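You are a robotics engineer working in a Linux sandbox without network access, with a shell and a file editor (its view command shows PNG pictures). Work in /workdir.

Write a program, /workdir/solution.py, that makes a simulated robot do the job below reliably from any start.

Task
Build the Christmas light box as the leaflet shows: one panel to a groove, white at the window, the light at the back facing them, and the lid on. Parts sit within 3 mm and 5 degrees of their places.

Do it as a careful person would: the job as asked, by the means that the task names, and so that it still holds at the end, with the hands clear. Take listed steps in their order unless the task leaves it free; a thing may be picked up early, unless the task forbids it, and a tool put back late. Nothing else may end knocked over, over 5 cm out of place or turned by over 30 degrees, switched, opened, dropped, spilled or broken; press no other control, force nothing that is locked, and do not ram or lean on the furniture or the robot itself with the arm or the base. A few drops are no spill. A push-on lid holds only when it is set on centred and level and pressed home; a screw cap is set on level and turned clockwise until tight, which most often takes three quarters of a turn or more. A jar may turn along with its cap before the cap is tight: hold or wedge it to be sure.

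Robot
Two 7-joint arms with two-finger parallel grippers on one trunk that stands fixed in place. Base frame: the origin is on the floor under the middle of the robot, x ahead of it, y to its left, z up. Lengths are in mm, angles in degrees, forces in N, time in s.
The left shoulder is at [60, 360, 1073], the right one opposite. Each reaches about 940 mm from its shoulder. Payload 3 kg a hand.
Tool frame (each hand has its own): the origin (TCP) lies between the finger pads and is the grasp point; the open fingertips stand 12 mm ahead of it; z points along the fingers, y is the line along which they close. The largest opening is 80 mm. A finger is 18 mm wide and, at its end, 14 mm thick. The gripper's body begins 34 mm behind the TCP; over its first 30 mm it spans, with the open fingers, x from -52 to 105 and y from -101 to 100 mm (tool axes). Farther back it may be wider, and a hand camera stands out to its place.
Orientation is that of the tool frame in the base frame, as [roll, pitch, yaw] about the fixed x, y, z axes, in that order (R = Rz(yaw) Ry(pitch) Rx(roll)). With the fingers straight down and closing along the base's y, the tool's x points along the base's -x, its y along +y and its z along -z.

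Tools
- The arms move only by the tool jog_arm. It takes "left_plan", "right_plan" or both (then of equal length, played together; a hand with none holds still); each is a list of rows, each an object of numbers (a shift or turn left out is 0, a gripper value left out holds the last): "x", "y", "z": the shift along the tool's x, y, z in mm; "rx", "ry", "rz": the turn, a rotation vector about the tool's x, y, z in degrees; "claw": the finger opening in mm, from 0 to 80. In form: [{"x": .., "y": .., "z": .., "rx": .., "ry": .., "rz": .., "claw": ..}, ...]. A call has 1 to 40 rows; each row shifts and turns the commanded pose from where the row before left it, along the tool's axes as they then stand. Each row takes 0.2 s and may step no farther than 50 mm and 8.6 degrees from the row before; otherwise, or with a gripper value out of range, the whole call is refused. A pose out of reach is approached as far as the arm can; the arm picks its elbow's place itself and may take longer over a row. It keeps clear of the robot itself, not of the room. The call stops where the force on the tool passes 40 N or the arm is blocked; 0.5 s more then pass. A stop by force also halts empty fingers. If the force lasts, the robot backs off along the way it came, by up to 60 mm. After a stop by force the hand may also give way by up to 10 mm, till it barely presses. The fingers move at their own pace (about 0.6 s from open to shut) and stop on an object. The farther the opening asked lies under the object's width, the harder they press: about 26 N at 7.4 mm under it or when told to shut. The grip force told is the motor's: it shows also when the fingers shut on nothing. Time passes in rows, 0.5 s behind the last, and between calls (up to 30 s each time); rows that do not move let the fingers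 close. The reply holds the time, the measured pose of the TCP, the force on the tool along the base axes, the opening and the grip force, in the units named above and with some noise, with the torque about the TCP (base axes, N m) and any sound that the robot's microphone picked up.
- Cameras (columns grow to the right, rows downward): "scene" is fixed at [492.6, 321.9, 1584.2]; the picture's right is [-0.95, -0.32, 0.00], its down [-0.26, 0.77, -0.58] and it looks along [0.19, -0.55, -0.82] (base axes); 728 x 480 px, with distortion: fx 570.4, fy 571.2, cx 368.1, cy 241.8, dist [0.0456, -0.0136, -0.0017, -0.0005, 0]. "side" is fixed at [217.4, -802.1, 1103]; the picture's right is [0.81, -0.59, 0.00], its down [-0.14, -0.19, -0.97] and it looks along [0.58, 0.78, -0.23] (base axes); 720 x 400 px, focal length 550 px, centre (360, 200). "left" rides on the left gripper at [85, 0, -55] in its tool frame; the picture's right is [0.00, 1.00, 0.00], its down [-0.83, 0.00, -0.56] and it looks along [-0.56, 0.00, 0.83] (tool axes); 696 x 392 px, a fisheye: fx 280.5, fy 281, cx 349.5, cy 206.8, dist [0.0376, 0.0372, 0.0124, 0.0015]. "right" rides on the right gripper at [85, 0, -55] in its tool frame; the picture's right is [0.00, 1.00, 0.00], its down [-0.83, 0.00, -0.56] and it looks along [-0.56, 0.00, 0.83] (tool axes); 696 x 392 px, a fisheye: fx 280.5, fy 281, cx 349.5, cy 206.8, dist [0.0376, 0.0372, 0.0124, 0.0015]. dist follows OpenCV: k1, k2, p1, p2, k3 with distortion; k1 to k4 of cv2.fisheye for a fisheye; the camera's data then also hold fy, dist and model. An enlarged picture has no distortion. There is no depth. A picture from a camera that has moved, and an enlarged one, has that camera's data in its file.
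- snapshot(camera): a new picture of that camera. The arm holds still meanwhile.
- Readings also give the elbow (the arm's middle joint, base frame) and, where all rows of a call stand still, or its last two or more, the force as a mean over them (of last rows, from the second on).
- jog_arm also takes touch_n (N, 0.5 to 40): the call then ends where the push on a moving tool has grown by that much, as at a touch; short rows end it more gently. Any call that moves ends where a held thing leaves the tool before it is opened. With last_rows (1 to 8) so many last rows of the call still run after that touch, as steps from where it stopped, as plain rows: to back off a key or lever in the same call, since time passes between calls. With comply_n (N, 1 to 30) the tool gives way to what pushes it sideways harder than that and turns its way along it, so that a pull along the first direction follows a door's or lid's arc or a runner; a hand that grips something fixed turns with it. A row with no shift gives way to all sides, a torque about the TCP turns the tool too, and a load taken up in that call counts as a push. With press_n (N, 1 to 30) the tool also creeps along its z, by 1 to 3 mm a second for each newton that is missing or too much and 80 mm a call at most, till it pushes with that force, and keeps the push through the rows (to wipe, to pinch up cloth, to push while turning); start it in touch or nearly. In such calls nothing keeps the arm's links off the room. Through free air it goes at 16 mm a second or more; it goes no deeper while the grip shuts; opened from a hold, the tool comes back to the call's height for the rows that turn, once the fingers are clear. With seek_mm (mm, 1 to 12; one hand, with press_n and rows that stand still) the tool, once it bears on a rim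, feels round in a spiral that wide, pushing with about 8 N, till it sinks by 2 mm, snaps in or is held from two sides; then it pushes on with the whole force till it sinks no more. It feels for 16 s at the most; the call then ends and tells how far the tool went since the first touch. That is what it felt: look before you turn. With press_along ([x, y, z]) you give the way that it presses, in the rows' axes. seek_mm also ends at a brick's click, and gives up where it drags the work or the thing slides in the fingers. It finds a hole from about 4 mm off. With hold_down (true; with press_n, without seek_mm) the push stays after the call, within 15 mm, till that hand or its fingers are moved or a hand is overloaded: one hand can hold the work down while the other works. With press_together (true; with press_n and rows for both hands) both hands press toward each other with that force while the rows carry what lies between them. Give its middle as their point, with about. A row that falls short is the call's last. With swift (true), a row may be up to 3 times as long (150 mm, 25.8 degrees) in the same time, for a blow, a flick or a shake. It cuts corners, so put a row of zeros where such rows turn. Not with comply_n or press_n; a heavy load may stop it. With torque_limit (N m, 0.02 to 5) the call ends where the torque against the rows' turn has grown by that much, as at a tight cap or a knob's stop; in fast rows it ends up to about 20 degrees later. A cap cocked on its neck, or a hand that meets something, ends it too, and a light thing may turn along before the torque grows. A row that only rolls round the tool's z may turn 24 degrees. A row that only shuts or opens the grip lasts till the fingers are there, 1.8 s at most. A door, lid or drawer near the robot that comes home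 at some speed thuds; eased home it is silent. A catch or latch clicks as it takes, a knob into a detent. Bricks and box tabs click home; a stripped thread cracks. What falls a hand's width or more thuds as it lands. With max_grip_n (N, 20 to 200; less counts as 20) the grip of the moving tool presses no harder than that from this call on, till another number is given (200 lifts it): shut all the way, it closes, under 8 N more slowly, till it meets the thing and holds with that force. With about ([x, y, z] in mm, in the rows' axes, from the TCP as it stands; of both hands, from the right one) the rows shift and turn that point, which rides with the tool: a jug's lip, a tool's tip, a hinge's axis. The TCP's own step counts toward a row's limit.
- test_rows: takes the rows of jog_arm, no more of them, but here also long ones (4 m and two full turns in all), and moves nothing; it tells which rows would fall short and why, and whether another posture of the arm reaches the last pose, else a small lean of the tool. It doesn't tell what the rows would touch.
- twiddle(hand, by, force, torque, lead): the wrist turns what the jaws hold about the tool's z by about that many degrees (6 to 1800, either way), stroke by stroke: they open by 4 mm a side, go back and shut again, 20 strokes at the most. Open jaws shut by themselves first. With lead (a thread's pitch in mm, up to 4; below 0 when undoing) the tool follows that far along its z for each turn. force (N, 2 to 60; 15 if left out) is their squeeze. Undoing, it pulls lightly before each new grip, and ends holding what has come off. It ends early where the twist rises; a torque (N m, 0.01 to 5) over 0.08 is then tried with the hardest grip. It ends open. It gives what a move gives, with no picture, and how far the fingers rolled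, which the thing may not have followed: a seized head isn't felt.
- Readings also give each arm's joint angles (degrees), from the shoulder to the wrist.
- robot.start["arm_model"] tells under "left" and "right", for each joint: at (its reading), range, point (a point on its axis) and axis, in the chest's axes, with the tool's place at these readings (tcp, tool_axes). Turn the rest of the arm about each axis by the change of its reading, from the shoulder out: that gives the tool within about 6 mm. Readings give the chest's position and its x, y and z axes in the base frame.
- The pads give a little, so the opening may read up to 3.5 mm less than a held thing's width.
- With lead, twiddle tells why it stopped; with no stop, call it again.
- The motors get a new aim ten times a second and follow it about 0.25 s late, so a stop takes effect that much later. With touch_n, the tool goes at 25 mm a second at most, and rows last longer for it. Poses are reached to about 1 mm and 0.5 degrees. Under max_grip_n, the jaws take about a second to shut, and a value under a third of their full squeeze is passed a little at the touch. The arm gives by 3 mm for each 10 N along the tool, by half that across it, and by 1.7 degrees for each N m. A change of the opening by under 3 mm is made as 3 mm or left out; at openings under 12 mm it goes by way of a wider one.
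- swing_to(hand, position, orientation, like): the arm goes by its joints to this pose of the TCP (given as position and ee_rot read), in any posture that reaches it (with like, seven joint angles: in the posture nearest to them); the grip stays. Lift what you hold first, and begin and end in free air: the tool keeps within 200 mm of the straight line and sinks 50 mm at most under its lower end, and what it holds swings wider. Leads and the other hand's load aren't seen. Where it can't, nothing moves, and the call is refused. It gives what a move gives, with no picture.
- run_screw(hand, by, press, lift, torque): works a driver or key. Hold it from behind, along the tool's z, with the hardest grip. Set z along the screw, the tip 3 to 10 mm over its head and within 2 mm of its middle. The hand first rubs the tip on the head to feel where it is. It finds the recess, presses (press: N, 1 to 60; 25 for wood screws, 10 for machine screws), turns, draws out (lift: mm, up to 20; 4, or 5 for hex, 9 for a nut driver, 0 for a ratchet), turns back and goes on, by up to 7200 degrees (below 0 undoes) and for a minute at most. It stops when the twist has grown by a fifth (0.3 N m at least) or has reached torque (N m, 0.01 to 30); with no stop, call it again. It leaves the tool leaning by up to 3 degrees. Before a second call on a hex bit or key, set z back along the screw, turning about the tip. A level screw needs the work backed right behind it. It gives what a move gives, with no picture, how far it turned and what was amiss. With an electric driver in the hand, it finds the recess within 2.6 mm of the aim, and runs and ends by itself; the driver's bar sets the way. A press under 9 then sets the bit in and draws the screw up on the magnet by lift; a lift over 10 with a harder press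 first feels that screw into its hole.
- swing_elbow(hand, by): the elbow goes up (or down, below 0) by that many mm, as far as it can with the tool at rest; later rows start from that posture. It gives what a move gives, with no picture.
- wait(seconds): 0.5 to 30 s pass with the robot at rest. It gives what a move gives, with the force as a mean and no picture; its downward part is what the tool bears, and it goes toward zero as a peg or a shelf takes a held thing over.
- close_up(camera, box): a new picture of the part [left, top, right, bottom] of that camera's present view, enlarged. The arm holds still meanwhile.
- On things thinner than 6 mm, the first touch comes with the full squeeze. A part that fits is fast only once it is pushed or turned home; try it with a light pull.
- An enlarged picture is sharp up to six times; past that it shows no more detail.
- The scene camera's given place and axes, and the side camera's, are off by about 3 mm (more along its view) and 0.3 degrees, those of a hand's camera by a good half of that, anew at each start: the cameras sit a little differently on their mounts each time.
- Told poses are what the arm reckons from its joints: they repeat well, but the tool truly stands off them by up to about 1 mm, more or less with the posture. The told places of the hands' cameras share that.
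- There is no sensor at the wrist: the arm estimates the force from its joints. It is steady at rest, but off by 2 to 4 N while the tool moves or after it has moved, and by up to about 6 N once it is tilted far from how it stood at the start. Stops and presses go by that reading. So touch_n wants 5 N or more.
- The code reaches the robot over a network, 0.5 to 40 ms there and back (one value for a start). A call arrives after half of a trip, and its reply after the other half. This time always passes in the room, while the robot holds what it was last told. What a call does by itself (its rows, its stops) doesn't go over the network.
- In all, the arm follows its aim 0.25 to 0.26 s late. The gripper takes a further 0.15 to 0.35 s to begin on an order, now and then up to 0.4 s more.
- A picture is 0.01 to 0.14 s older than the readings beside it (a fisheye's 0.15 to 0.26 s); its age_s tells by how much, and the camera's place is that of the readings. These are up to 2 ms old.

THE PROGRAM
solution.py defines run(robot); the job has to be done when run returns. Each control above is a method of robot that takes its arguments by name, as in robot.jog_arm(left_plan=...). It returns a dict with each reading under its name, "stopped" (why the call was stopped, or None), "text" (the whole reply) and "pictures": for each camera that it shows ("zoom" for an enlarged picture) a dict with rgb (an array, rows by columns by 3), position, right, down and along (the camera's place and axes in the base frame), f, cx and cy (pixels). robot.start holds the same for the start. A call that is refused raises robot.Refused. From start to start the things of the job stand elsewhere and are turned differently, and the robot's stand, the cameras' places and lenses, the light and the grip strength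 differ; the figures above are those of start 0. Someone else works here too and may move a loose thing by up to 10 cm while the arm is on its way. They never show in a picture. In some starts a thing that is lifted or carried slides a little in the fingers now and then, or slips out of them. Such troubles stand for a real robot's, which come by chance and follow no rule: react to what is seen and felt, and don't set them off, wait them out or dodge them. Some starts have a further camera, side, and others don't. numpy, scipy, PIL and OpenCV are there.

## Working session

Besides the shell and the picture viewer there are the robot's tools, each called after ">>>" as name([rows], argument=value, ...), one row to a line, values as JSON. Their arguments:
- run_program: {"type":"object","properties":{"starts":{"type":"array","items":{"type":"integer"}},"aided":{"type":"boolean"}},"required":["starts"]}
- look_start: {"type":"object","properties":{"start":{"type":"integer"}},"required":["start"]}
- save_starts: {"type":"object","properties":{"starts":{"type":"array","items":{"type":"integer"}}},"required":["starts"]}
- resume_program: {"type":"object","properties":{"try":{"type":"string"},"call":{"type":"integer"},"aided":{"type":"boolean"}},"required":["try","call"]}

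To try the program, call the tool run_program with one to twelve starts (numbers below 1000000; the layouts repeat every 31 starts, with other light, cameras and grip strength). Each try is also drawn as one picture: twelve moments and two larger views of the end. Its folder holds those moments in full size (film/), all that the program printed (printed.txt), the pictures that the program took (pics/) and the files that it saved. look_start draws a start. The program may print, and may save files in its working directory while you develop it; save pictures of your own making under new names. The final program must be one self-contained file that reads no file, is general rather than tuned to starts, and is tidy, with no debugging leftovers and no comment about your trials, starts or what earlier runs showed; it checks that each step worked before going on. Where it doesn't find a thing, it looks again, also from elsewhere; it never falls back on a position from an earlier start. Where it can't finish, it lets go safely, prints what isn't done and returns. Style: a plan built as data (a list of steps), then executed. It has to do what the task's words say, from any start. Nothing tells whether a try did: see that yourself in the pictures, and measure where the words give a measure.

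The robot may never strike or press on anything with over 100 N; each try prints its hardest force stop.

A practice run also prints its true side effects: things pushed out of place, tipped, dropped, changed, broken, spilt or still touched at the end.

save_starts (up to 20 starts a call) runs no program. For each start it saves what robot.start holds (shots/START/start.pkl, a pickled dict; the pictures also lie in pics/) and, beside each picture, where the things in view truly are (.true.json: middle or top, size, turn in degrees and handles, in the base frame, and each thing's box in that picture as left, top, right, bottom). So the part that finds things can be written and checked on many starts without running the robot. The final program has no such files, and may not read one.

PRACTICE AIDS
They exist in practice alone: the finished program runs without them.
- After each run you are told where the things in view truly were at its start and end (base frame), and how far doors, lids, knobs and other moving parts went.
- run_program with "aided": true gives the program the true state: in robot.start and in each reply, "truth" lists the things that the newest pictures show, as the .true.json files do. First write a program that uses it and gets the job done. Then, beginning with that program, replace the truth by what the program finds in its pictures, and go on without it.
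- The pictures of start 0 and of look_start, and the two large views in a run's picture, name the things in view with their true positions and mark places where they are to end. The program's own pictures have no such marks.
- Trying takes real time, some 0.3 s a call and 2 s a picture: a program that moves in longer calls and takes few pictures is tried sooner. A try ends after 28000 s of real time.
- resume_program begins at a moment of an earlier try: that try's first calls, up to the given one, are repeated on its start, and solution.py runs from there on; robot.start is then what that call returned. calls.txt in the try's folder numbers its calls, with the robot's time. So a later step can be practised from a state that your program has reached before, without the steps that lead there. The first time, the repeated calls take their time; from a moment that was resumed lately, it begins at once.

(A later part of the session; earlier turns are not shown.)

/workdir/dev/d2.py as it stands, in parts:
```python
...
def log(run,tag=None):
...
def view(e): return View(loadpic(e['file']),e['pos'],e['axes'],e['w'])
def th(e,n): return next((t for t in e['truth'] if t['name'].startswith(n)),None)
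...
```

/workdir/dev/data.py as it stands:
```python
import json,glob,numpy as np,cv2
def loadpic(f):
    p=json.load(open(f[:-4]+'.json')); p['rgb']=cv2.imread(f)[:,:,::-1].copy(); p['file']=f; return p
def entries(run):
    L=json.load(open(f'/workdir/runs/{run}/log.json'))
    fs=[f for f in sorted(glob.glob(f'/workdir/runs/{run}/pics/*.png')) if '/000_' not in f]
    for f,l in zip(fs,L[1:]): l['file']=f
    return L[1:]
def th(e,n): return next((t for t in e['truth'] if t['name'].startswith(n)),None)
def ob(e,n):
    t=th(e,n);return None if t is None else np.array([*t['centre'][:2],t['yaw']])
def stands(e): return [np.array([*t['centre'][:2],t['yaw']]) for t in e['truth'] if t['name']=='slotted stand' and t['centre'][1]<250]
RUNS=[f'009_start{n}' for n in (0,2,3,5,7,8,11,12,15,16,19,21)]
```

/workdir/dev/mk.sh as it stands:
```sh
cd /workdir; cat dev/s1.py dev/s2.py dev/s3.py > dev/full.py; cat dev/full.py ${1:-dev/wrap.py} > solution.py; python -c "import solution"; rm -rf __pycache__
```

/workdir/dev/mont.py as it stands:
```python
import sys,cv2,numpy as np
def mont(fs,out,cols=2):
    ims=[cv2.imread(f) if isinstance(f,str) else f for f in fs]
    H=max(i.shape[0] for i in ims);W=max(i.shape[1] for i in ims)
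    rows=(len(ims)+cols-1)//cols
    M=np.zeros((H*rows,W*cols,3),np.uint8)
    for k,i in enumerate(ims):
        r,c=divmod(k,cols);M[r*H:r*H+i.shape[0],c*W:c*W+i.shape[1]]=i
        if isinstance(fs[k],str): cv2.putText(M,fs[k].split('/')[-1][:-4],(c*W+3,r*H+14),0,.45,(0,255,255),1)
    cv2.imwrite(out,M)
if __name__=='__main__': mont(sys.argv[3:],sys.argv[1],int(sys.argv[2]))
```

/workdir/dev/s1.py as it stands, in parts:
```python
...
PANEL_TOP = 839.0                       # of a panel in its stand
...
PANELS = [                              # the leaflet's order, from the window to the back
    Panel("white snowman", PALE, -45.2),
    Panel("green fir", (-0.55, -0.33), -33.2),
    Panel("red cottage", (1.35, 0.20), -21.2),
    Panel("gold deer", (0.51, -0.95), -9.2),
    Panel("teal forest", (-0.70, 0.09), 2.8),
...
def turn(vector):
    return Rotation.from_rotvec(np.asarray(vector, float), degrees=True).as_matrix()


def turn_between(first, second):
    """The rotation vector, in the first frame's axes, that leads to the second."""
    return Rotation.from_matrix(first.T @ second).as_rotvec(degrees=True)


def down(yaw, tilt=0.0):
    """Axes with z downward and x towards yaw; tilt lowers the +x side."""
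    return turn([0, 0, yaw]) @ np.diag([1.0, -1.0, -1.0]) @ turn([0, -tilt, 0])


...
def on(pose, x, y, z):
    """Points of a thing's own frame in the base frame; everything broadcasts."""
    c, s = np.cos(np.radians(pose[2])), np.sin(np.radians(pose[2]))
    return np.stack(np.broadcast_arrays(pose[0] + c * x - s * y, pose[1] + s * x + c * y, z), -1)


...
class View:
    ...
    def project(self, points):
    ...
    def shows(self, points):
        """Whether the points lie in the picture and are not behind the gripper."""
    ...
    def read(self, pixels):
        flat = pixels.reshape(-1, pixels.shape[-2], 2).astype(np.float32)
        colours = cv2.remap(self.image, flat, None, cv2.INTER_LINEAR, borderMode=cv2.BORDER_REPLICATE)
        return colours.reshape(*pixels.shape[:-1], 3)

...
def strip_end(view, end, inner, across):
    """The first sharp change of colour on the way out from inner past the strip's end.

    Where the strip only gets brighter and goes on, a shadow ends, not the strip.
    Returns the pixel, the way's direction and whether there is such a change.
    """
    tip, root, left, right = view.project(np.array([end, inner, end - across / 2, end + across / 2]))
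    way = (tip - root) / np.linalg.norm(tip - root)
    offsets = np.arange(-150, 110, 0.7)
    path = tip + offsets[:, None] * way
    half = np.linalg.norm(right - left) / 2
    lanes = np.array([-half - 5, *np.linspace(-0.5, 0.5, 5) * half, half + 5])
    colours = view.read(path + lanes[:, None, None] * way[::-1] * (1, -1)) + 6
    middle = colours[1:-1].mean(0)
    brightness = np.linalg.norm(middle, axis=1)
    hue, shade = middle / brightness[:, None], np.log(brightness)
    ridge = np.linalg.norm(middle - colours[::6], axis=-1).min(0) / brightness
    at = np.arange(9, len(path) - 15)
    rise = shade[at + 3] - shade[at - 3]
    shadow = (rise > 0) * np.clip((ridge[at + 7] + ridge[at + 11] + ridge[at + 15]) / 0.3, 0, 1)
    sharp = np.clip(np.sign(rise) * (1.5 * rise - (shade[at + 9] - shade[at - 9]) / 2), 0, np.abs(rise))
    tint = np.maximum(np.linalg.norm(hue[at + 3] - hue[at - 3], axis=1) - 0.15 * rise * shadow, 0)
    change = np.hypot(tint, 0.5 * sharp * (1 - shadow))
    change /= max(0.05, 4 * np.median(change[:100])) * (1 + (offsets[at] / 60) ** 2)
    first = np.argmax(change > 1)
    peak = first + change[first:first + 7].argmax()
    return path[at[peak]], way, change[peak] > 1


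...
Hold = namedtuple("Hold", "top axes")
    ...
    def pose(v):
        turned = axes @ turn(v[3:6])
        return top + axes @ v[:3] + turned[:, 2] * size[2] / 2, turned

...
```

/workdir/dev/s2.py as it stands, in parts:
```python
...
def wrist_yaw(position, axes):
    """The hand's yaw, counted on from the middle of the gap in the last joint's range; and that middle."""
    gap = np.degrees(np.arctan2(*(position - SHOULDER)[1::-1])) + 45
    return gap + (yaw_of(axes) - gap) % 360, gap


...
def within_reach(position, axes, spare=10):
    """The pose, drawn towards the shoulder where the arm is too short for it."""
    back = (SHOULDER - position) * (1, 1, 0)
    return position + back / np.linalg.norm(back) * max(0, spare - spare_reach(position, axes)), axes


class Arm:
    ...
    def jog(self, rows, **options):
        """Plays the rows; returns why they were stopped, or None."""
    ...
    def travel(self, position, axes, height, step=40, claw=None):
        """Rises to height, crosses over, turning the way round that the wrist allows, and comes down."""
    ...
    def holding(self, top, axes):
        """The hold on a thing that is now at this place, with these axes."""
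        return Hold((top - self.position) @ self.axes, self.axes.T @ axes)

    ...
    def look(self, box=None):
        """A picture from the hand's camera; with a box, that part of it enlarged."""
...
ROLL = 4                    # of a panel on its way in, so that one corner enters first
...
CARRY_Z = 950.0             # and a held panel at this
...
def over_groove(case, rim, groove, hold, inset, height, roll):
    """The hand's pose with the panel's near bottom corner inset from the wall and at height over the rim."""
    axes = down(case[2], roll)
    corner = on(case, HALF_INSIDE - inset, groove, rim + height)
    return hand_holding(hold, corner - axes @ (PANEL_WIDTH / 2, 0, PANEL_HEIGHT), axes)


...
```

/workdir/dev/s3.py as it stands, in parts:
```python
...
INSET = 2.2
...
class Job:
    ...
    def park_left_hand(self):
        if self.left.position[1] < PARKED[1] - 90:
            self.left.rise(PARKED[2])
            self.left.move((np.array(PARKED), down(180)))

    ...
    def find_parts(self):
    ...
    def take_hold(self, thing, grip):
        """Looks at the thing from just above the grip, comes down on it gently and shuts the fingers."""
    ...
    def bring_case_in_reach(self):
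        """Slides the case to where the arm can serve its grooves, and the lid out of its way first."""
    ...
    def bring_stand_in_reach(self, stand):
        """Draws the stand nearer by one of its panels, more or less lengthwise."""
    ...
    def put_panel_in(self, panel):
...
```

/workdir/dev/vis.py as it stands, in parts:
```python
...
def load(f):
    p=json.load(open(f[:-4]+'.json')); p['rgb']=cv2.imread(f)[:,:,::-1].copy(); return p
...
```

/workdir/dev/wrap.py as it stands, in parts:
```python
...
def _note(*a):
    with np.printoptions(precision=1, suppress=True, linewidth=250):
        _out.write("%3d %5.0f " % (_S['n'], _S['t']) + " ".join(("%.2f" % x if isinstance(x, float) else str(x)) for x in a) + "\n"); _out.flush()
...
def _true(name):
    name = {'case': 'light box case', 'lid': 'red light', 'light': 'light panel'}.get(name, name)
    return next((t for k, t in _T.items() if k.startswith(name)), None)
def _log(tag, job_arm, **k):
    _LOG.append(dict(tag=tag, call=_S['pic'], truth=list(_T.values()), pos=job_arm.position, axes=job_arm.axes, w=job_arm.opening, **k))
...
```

View /tmp/a.png

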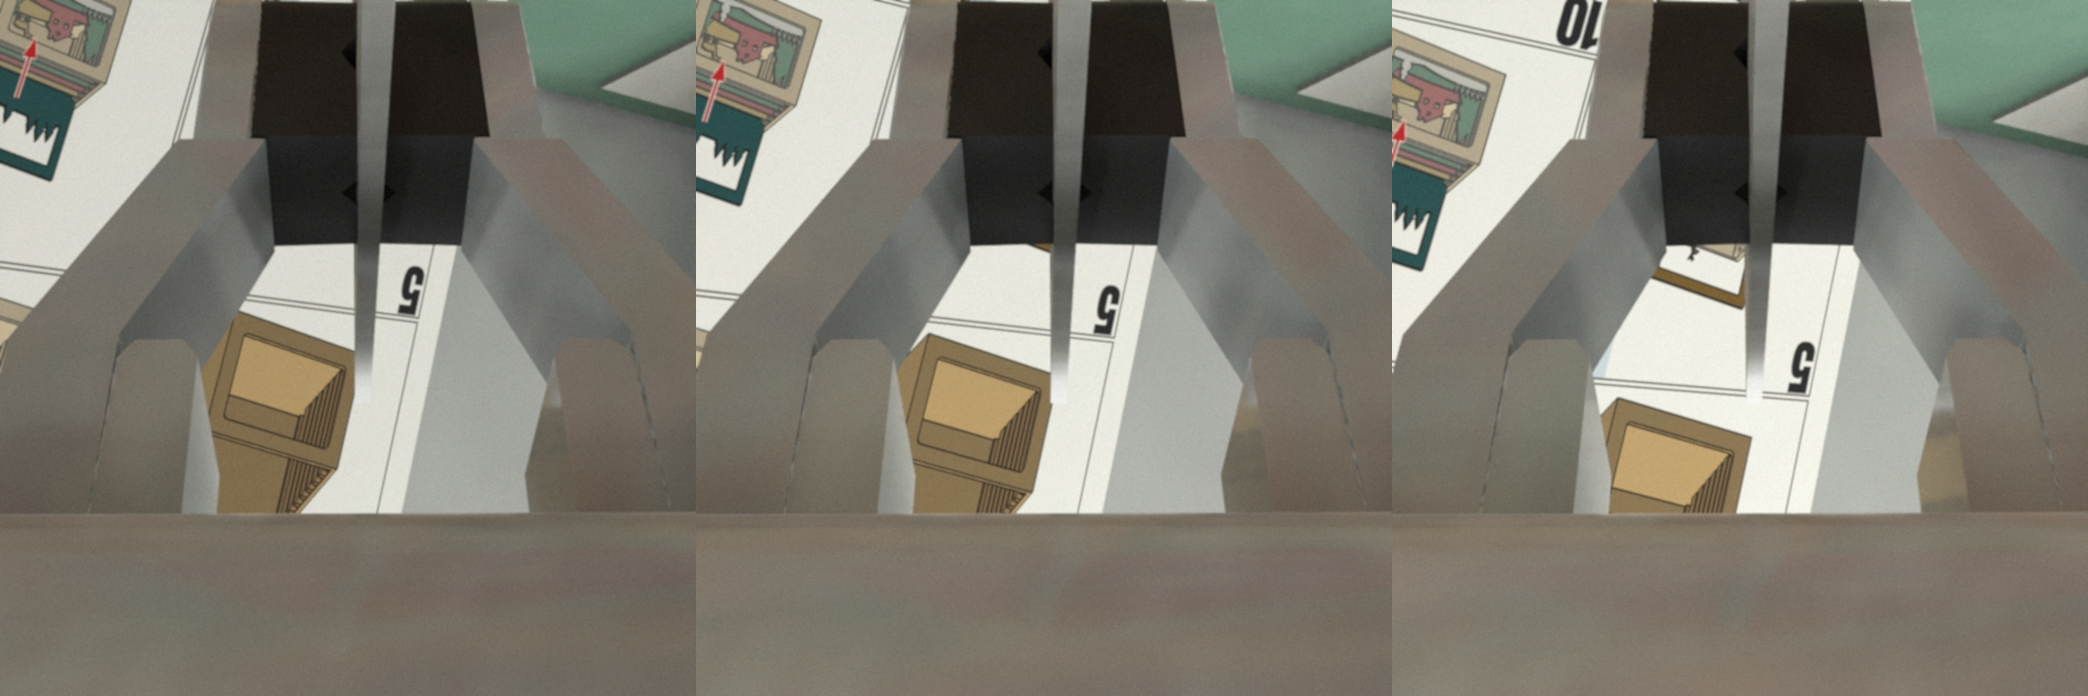

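```bash
cd /workdir/dev; cat > t19.py <<'E'
from d2 import *
import pickle
out=[]
for f in sorted(glob.glob('/workdir/runs/014_*')):
    L=log(f.split('/')[-1]);looks={e['call']:e for e in L if e['tag']=='look'}
    for e in L:
        if e['tag'] not in('far','held'): continue
        pn=next(p for p in PANELS if p.name==e['name'])
        if e['tag']=='far':
            top=e['pos']+e['axes']@e['hold'][0];q=e['axes']@np.array(e['hold'][1]);items=[(e,0)]
        else:
            q=e['gaxes'];top=e['got']-46*q[:,2];items=[(looks[e['call']-1],0),(looks[e['call']],1)]
        for l,k in items:
            v=view(l);end=top+q@[(-62,0,0),(62,0,92-pn.chamfer)][k];inner=top+q@(62,0,0);across=q[:,1]*pn.thickness
            tip, root, left, right = v.project(np.array([end, inner, end - across / 2, end + across / 2]))
            way = (tip - root) / np.linalg.norm(tip - root)
            offsets = np.arange(-150, 110, 0.7)
            path = tip + offsets[:, None] * way
            half = np.linalg.norm(right - left) / 2
            lanes = np.array([-half - 5, *np.linspace(-0.5, 0.5, 5) * half, half + 5])
            colours = v.read(path + lanes[:, None, None] * way[::-1] * (1, -1)) + 6
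            out.append((l['file'][14:],pn.name,k,colours))
pickle.dump(out,open('/tmp/ends.pkl','wb'));print(len(out))
E
python t19.py; cat > t20.py <<'E'
import pickle,numpy as np
np.set_printoptions(precision=2,suppress=True,linewidth=200)
D=pickle.load(open('/tmp/ends.pkl','rb'));offsets = np.arange(-150, 110, 0.7)
def old(colours):
    middle = colours[1:-1].mean(0)
    brightness = np.linalg.norm(middle, axis=1)
    hue, shade = middle / brightness[:, None], np.log(brightness)
    ridge = np.linalg.norm(middle - colours[::6], axis=-1).min(0) / brightness
    at = np.arange(9, len(offsets) - 15)
    rise = shade[at + 3] - shade[at - 3]
    shadow = (rise > 0) * np.clip((ridge[at + 7] + ridge[at + 11] + ridge[at + 15]) / 0.3, 0, 1)
    sharp = np.clip(np.sign(rise) * (1.5 * rise - (shade[at + 9] - shade[at - 9]) / 2), 0, np.abs(rise))
    tint = np.maximum(np.linalg.norm(hue[at + 3] - hue[at - 3], axis=1) - 0.15 * rise * shadow, 0)
    change = np.hypot(tint, 0.5 * sharp * (1 - shadow))
    return at,change/max(0.05, 4 * np.median(change[:100])) / (1 + (offsets[at] / 60) ** 2)
def new(colours,k=3):
    middle = np.log(colours[1:-1].mean(0))
    at=np.arange(3*k,len(middle)-3*k)
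    near,before,after=(middle[at+s+k]-middle[at+s-k] for s in(0,-2*k,2*k))
    n=lambda a:np.linalg.norm(a,axis=1)
    change=np.maximum(n(near)-np.maximum(n(before),n(after)),0)
    return at,change/.1/(1 + (offsets[at] / 60) ** 2)
for fn in(old,new,lambda c:new(c,4)):
    R=[]
    for f,n,k,c in D:
        at,ch=fn(c);o=offsets[at]
        R.append((ch[np.abs(o)<6].max(),ch[o<-12].max(),k))
    R=np.array(R)
    for k in(0,1):
        r=R[R[:,2]==k];print(k,len(r),'true lowest',np.sort(r[:,0])[:14],'false highest',np.sort(r[:,1])[-8:])
    for i in np.argsort(R[:,1])[-4:]: print('  false',D[i][:3],R[i])
    for i in np.argsort(R[:,0])[:8]: print('  weak',D[i][:3],R[i])
E
python t20.py
```

```text
625
0 445 true lowest [0.05 0.1  0.11 0.12 0.12 0.12 0.14 0.25 0.28 0.35 1.01 1.17 1.21 1.4 ] false highest [0.35 0.37 0.39 0.4  0.42 0.42 0.45 0.77]
1 180 true lowest [1.12 1.37 1.41 1.45 1.46 1.48 1.48 1.61 1.84 1.87 1.96 2.01 2.09 2.12] false highest [0.43 0.47 0.52 0.53 0.55 0.56 0.56 0.73]
  false ('014_start40/pics/059_zoom.png', 'green fir', 1) [4.   0.56 1.  ]
  false ('014_start40/pics/146_zoom.png', 'teal forest', 1) [7.5  0.56 1.  ]
  false ('014_start40/pics/063_zoom.png', 'green fir', 1) [4.81 0.73 1.  ]
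  false ('014_start49/pics/109_zoom.png', 'red cottage', 0) [3.16 0.77 0.  ]
  weak ('014_start47/pics/251_zoom.png', 'light', 0) [0.05 0.05 0.  ]
  weak ('014_start47/pics/259_zoom.png', 'light', 0) [0.1  0.08 0.  ]
  weak ('014_start2/pics/060_zoom.png', 'white snowman', 0) [0.11 0.21 0.  ]
  weak ('014_start2/pics/057_zoom.png', 'white snowman', 0) [0.12 0.13 0.  ]
  weak ('014_start47/pics/257_zoom.png', 'light', 0) [0.12 0.08 0.  ]
  weak ('014_start47/pics/255_zoom.png', 'light', 0) [0.12 0.06 0.  ]
  weak ('014_start2/pics/053_zoom.png', 'white snowman', 0) [0.14 0.15 0.  ]
  weak ('014_start49/pics/238_zoom.png', 'light', 0) [0.25 0.33 0.  ]
0 445 true lowest [0.06 0.08 0.15 0.24 0.61 0.97 1.17 1.17 1.26 1.44 1.45 1.58 1.6  1.96] false highest [0.89 0.94 0.96 0.96 0.96 0.97 1.09 2.94]
1 180 true lowest [0.97 0.99 1.12 1.27 1.36 1.51 1.57 1.62 1.72 1.74 2.4  2.41 2.54 2.64] false highest [0.52 0.53 0.55 0.57 0.58 0.58 0.61 0.73]
  false ('014_start51/pics/093_zoom.png', 'green fir', 0) [3.57 0.96 0.  ]
  false ('014_start44/pics/131_zoom.png', 'red cottage', 0) [6.68 0.97 0.  ]
  false ('014_start44/pics/237_zoom.png', 'blue sky', 0) [8.15 1.09 0.  ]
  false ('014_start49/pics/109_zoom.png', 'red cottage', 0) [1.6  2.94 0.  ]
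  weak ('014_start2/pics/057_zoom.png', 'white snowman', 0) [0.06 0.4  0.  ]
  weak ('014_start2/pics/060_zoom.png', 'white snowman', 0) [0.08 0.32 0.  ]
  weak ('014_start47/pics/259_zoom.png', 'light', 0) [0.15 0.21 0.  ]
  weak ('014_start2/pics/053_zoom.png', 'white snowman', 0) [0.24 0.43 0.  ]
  weak ('014_start35/pics/198_zoom.png', 'purple mountain', 0) [0.61 0.84 0.  ]
  weak ('014_start47/pics/248_zoom.png', 'light', 1) [0.97 0.21 1.  ]
  weak ('014_start51/pics/253_zoom.png', 'light', 0) [0.97 0.37 0.  ]
  weak ('014_start34/pics/247_zoom.png', 'light', 1) [0.99 0.22 1.  ]
0 445 true lowest [0.04 0.06 0.11 0.22 0.27 1.44 1.52 1.6  1.94 2.12 2.19 2.25 2.25 2.26] false highest [0.96 0.97 0.98 0.98 1.   1.1  1.11 3.14]
1 180 true lowest [1.13 1.21 1.22 1.26 1.6  1.62 1.64 1.79 2.07 2.1  2.35 2.66 2.83 2.9 ] false highest [0.58 0.6  0.6  0.63 0.7  0.7  0.73 0.8 ]
  false ('014_start34/pics/085_zoom.png', 'red cottage', 0) [11.36  1.    0.  ]
  false ('014_start44/pics/237_zoom.png', 'blue sky', 0) [9.13 1.1  0.  ]
  false ('014_start51/pics/136_zoom.png', 'gold deer', 0) [4.81 1.11 0.  ]
  false ('014_start49/pics/109_zoom.png', 'red cottage', 0) [0.22 3.14 0.  ]
  weak ('014_start2/pics/060_zoom.png', 'white snowman', 0) [0.04 0.41 0.  ]
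  weak ('014_start2/pics/057_zoom.png', 'white snowman', 0) [0.06 0.4  0.  ]
  weak ('014_start2/pics/053_zoom.png', 'white snowman', 0) [0.11 0.43 0.  ]
  weak ('014_start49/pics/109_zoom.png', 'red cottage', 0) [0.22 3.14 0.  ]
  weak ('014_start35/pics/198_zoom.png', 'purple mountain', 0) [0.27 0.79 0.  ]
  weak ('014_start49/pics/231_zoom.png', 'light', 1) [1.13 0.17 1.  ]
  weak ('014_start34/pics/247_zoom.png', 'light', 1) [1.21 0.33 1.  ]
  weak ('014_start35/pics/239_zoom.png', 'light', 1) [1.22 0.18 1.  ]
```

```bash
cd /workdir/dev; cat > t20.py <<'E'
import pickle,numpy as np
np.set_printoptions(precision=2,suppress=True,linewidth=200)
D=pickle.load(open('/tmp/ends.pkl','rb'));offsets = np.arange(-150, 110, 0.7)
def old(colours,th=None):
    middle = colours[1:-1].mean(0)
    brightness = np.linalg.norm(middle, axis=1)
    hue, shade = middle / brightness[:, None], np.log(brightness)
    ridge = np.linalg.norm(middle - colours[::6], axis=-1).min(0) / brightness
    at = np.arange(15, len(offsets) - 15)
    rise = shade[at + 3] - shade[at - 3]
    shadow = (rise > 0) * np.clip((ridge[at + 7] + ridge[at + 11] + ridge[at + 15]) / 0.3, 0, 1)
    sharp = np.clip(np.sign(rise) * (1.5 * rise - (shade[at + 9] - shade[at - 9]) / 2), 0, np.abs(rise))
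    tint = np.maximum(np.linalg.norm(hue[at + 3] - hue[at - 3], axis=1) - 0.15 * rise * shadow, 0)
    change = np.hypot(tint, 0.5 * sharp * (1 - shadow))
    change=change/max(0.05, 4 * np.median(change[:100])) / (1 + (offsets[at] / 60) ** 2)
    if th: change=change*(np.minimum(ridge[at-7],ridge[at-15])>th)
    return at,change
for th in(None,.03,.05,.08):
    R=[]
    for f,n,k,c in D:
        at,ch=old(c,th);o=offsets[at];first=np.argmax(ch>1);p=first+ch[first:first+7].argmax()
        R.append((ch[p]>1,o[p],k))
    R=np.array(R);bad=np.where((R[:,0]>0)&(np.abs(R[:,1])>8))[0]
    print(th,'missing',[(R[R[:,2]==k,0]==0).sum() for k in(0,1)],'bad',[(D[i][:3],R[i,1].round()) for i in bad])
E
python t20.py
```

```text
None missing [np.int64(9), np.int64(0)] bad [(('014_start2/pics/060_zoom.png', 'white snowman', 0), np.float64(43.0))]
0.03 missing [np.int64(10), np.int64(0)] bad []
0.05 missing [np.int64(12), np.int64(0)] bad []
0.08 missing [np.int64(13), np.int64(0)] bad []
```

```bash
cd /workdir/dev; python - <<'E'
s=open('s1.py').read()
s=s.replace('''    at = np.arange(9, len(path) - 15)
''','''    at = np.arange(15, len(path) - 15)
''').replace('''    change /= max(0.05, 4 * np.median(change[:100])) * (1 + (offsets[at] / 60) ** 2)
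''','''    change /= max(0.05, 4 * np.median(change[:100])) * (1 + (offsets[at] / 60) ** 2)
    change *= np.minimum(ridge[at - 7], ridge[at - 15]) > 0.04      # only a strip that is seen can end
''')
open('s1.py','w').write(s)
E
cd ..; sh dev/mk.sh; cd dev; cat > t21.py <<'E'
from d2 import *
L=log('014_start35','look');ims=[]
for pn in PANELS:
    best=None
    for e in L[:110]:
        t=th(e,pn.name+' panel')
        if t is None or t['centre'][2]!=793: continue
        v=view(e)
        if v.fisheye is None: continue
        p=np.array([*t['centre'][:2],t['yaw']]);g=on(p,np.arange(-70,70,.25)[None],0,np.arange(845,745,-.25)[:,None])
        d=g[200,280]-v.origin;n=on((0,0,p[2]),0,1,0);sc=abs(d@n)/np.linalg.norm(d)**2.3*v.shows(g[::10,::10]).mean()**4
        if best is None or sc>best[0]: best=(sc,v.colours(g))
    im=np.clip(best[1][...,::-1]*1.5,0,255).astype(np.uint8).copy()
    for x in range(-60,61,10): cv2.line(im,((x+70)*4,0),((x+70)*4,8),(255,255,255))
    for z in range(0,93,10): cv2.line(im,(0,(z+6)*4),(8,(z+6)*4),(255,255,255))
    ims.append(im)
mont(ims,'/tmp/a.png',4)
E
python t21.py; grep -B3 -A1 "held thing left" /workdir/runs/012_*/notes.txt | grep -v "SETBACK\|put the\|filling" | cut -c15-200 | sed 's/(right hand): the held thing left the tool; the commanded pose is now the measured one//'
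```

```text
012_start1/notes.txt- 40    61   track right stand [ 730.6 -357.1  -99.5] moved [0.4 0.5 0. ] err [-2.4 -0.1  0.5] dz -3.7 0.69
012_start1/notes.txt: 44    67 STOP stopped in row 6  [762.6, -363.0, 949.3] [-0.1, 2.1, -0.7] 0.00
012_start1/notes.txt- 61    95   track right stand [ 730.4 -356.7  -99.7] moved [ 0.7  0.6 -0.2] err [-1.6 -0.7  0.3] dz -3.6 0.71

012_start15/notes.txt- 53    86   track left stand [666.8  47.6 -96.5] moved [1.2 3.2 0.5] err [-1.2 -2.4  0.5] dz -2.3 0.89
012_start15/notes.txt- 55    88   track left stand [666.2  47.6 -96.5] moved [-0.6 -0.  -0.1] err [-1.8 -2.4  0.5] dz -1.1 0.77
012_start15/notes.txt: 59    94 STOP stopped in row 6  [568.0, 58.1, 949.9] [-1.3, 1.3, 0.6] 0.00
012_start15/notes.txt- 59    94 TEXT ['heard: thud']
012_start15/notes.txt- 76   123   track left stand [667.1  46.6 -96.6] moved [ 2.8 -3.1 -0. ] err [-0.9 -3.4  0.4] dz -1.0 0.75

012_start15/notes.txt-136   212   track left stand [666.2  46.9 -96.7] moved [-0.5  0.4 -0.3] err [-0.8 -3.1  0.3] dz -0.7 0.79
012_start15/notes.txt:140   218 STOP stopped in row 4  [634.3, 50.1, 908.5] [-0.3, 2.1, -1.2] 0.00
012_start15/notes.txt-157   247   track left stand [665.9  47.  -96.8] moved [ 2.6 -2.8  0.1] err [-1.1 -3.   0.2] dz -0.8 0.81

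012_start31/notes.txt-117   179   track left stand [681.4  35.1 -99.7] moved [ 1.7 -0.1 -0. ] err [ 2.4 -0.9  0.3] dz 0.9 0.96
012_start31/notes.txt:121   185 STOP stopped in row 4  [778.8, 18.9, 908.0] [0.0, -0.1, -0.4] 0.00
012_start31/notes.txt-138   213   track left stand [684.1  34.5 -99.6] moved [3.8 0.7 0. ] err [ 2.1 -1.5  0.4] dz 0.6 0.99

012_start6/notes.txt-103   175   track left stand [ 679.7   48.5 -104.2] moved [-0.2 -0.2 -0. ] err [ 0.7 -0.5 -0.2] dz -0.6 0.79
012_start6/notes.txt:107   180 STOP stopped in row 4  [648.1, 56.4, 908.4] [0.0, -2.0, -0.8] 0.00
012_start6/notes.txt-124   209   track left stand [ 679.8   48.8 -104.2] moved [ 1.   1.7 -0.1] err [ 0.8 -0.2 -0.2] dz -0.3 0.80

012_start7/notes.txt- 25    42   track left stand [ 682.7   46.  -105. ] moved [3.  0.2 0. ] err [-0.3 -1.   0. ] dz 1.3 0.90
012_start7/notes.txt- 27    45   track left stand [ 682.6   45.6 -105. ] moved [-0.1 -0.4 -0. ] err [-0.4 -1.4  0. ] dz 1.0 0.75
012_start7/notes.txt: 32    54 STOP stopped in row 15  [736.7, -202.1, 946.4] [0.4, 1.1, 1.3] 0.00
012_start7/notes.txt- 49    82   track left stand [ 682.9   45.4 -105. ] moved [ 1.7 -0.7 -0.1] err [-0.1 -1.6 -0. ] dz 0.8 0.76

012_start8/notes.txt- 51    79   track right stand [ 735.7 -329.2  -97.5] moved [10.5 -3.  -0.1] err [10.7 -1.2 -0.5] dz 1.4 0.64
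012_start8/notes.txt: 55    85 STOP stopped in row 5  [768.5, -334.0, 943.8] [-0.4, 0.1, -1.9] 0.00
012_start8/notes.txt- 72   112   track right stand [ 739.3 -329.2  -97.8] moved [ 3.2 -2.  -0.3] err [ 3.3 -0.2 -0.8] dz 2.6 0.71

012_start8/notes.txt- 87   134   track right stand [ 734.3 -330.1  -97.6] moved [-5.  -0.8  0.1] err [-1.7 -1.1 -0.6] dz 1.3 0.76
012_start8/notes.txt: 91   140 STOP stopped in row 4  [635.9, -317.0, 915.3] [-0.3, -1.8, -2.4] 0.00
012_start8/notes.txt-108   167   track right stand [ 734.4 -329.8  -97.8] moved [-1.3 -2.9 -0.1] err [-0.6 -0.8 -0.8] dz 1.7 0.77
012_start8/notes.txt:112   173 STOP stopped in row 4  [636.1, -316.5, 902.8] [0.5, -0.8, -0.4] 0.00
012_start8/notes.txt-129   202   track right stand [ 733.9 -329.6  -97.9] moved [-2.3 -2.3 -0.3] err [-1.1 -0.6 -0.9] dz 1.4 0.77
```

View /tmp/a.png

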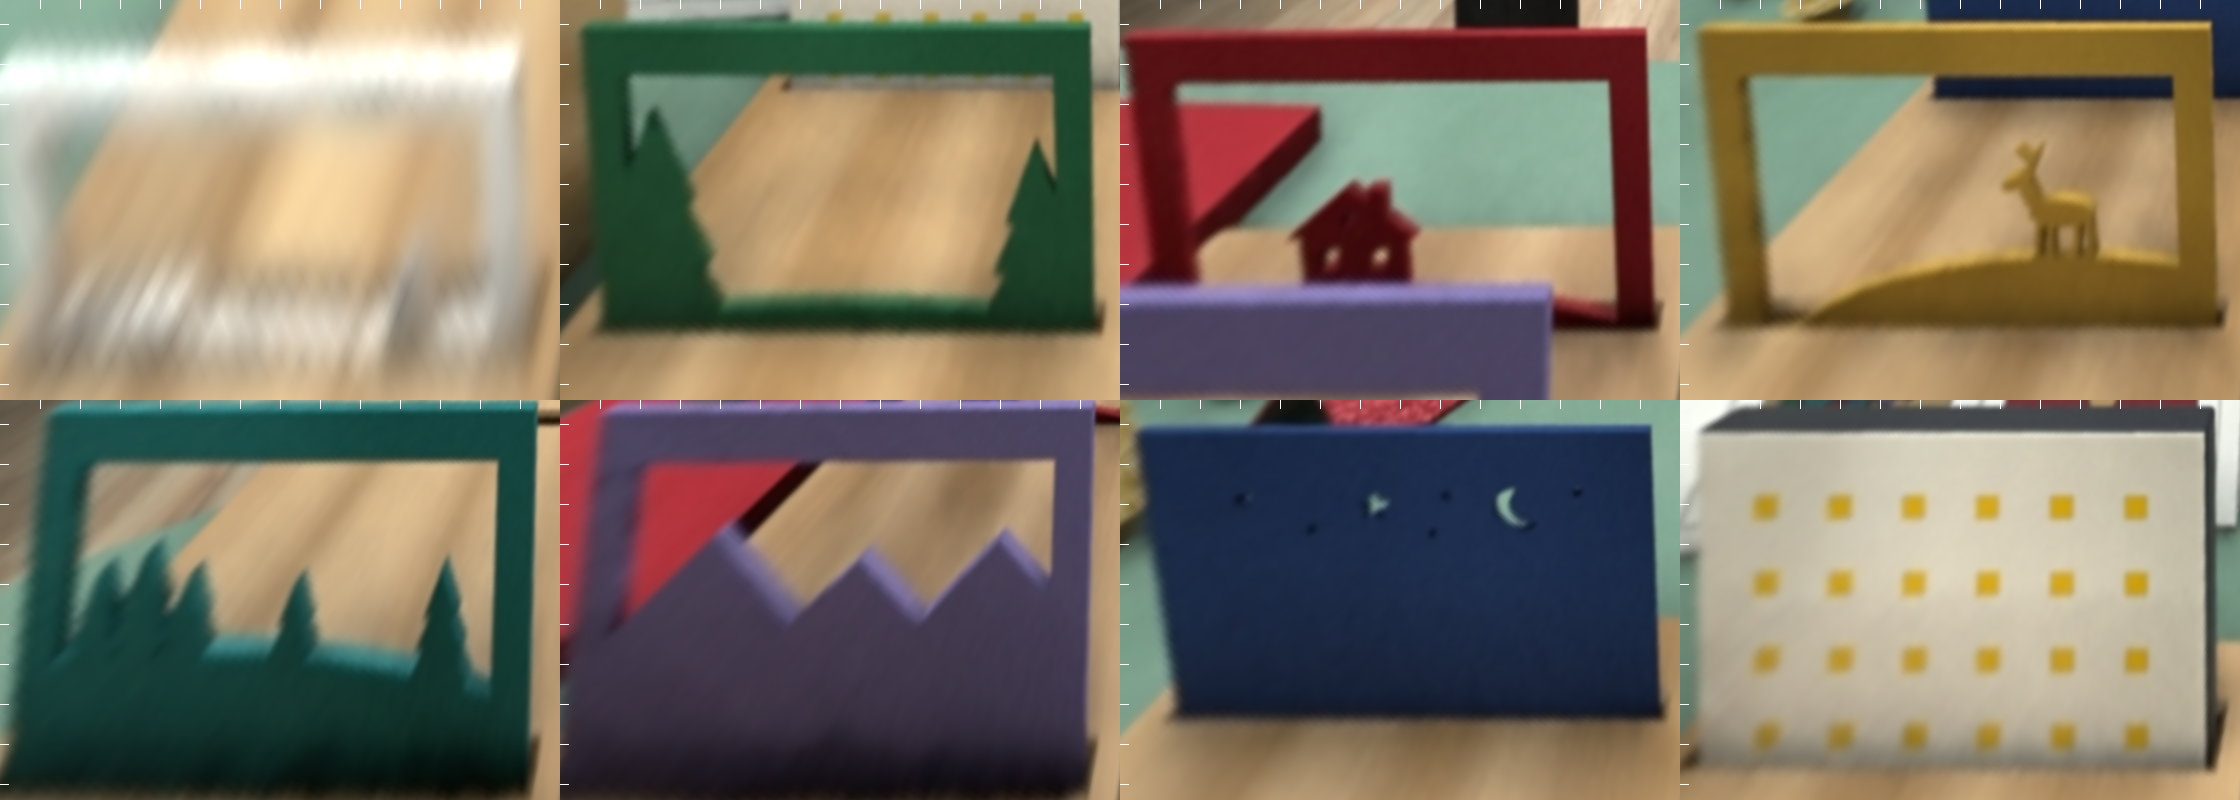

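```bash
cd /workdir; cat > dev/drop.py <<'E'

# ---- practice: let go of panels on the way and record where they land
def _drop_run(robot):
    job = Job(robot); arm = job.arm
    rng = np.random.default_rng(int(abs(robot.start['left_position'][0] * 10 + robot.start['right_position'][1] * 70)))
    def state(panel):
        t = _true(panel.name); return np.array(t['centre']), t.get('tilt'), t.get('yaw')
    job.park_left_hand(); job.find_parts(); job.bring_case_in_reach()
    for stand in job.stands: job.bring_stand_in_reach(stand)
    for panel in PANELS:
        try:
            for mode in ['high', 'high', rng.choice(['carry', 'case', 'high'])]:
                stand, grip = job.slots[panel]
                job.take_hold(stand, grip)
                top, axes = arm.holding(on(stand.pose, 0, grip.y, PANEL_TOP), down(stand.pose[2]))
                job.hold = Hold(top * (1, 0, 1), turn(turn_between(np.eye(3), axes) * (0, 1, 0)))
                if mode == 'high':
                    arm.rise(rng.uniform(900, 950), step=25)
                else:
                    arm.rise(CARRY_Z, step=25)
                    p, q = job.over_groove(panel, INSET, 18, ROLL); f = rng.uniform(0.1, 0.9) if mode == 'carry' else 1
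                    p = arm.position + f * (p - arm.position); p[2] = CARRY_Z
                    y0, y1 = wrist_yaw(arm.position, arm.axes)[0], wrist_yaw(p, q)[0]
                    arm.travel(*within_reach(p, down(y0 + f * (y1 - y0), 10 + 4 * f), 3), CARRY_Z, step=30)
                at, q = arm.position.copy(), arm.axes @ job.hold.axes
                arm.jog([{'claw': panel.thickness + 12}, {'x': 0}, {'x': 0}, {'x': 0}])
                arm.travel(*within_reach(np.append(at[:2], 1040), down(180)), 1000, claw=80); arm.look()
                c, tilt, yaw = state(panel); back = np.linalg.norm(c - on(stand.pose, 0, grip.y, 793)) < 7
                _note('DROP', panel.name, mode, at, 'BACK' if back else 'MISS', c, tilt, yaw)
                if not back: break
            if back:
                job.put_panel_in(panel); continue
            first = _S['n']
            for dx, dy, dz, yw, tl in [(-110, 0, 1010, 180, -22), (40, 0, 1010, 180, 20), (-40, -130, 1010, 180, 0), (-40, 130, 1010, 180, 0), (0, 0, 960, 180, 0), (0, 0, 980, 270, 0)]:
                arm.travel(*within_reach(np.array([c[0] + dx, c[1] + dy, dz]), down(yw, tl)), 1000); arm.look()
            _log('fallen', arm, name=panel.name, first=first, at=at, q=q, table=job.table, mode=str(mode),
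                 stands=[s.pose for s in job.stands], case=job.case.pose, lid=job.lid.pose, front=job.front)
            del job.slots[panel]
            if np.linalg.norm(c[:2] - job.case.pose[:2]) < 90 and c[2] > 800: break
        except Setback as s:
            _note('gave up', panel.name); job.held = None; job.slots.pop(panel, None)
            arm.jog([{'claw': 30}]); arm.rise(1000)
_run = _drop_run
E
cat dev/wrap.py dev/drop.py > /tmp/w.py; sh dev/mk.sh /tmp/w.py; python - <<'E'
import json
L=json.load(open('/workdir/runs/012_start1/log.json'))
print([t for t in L[-1]['truth'] if 'green' in t['name']])
E
```

```text
[{'name': 'green fir panel', 'centre': [797.0, -370.0, 790.0], 'size': [124.0, 2.0, 92.0], 'yaw': -99.0, 'tilt': 46, 'foot_top_z': [757.0, 823.0]}]
```

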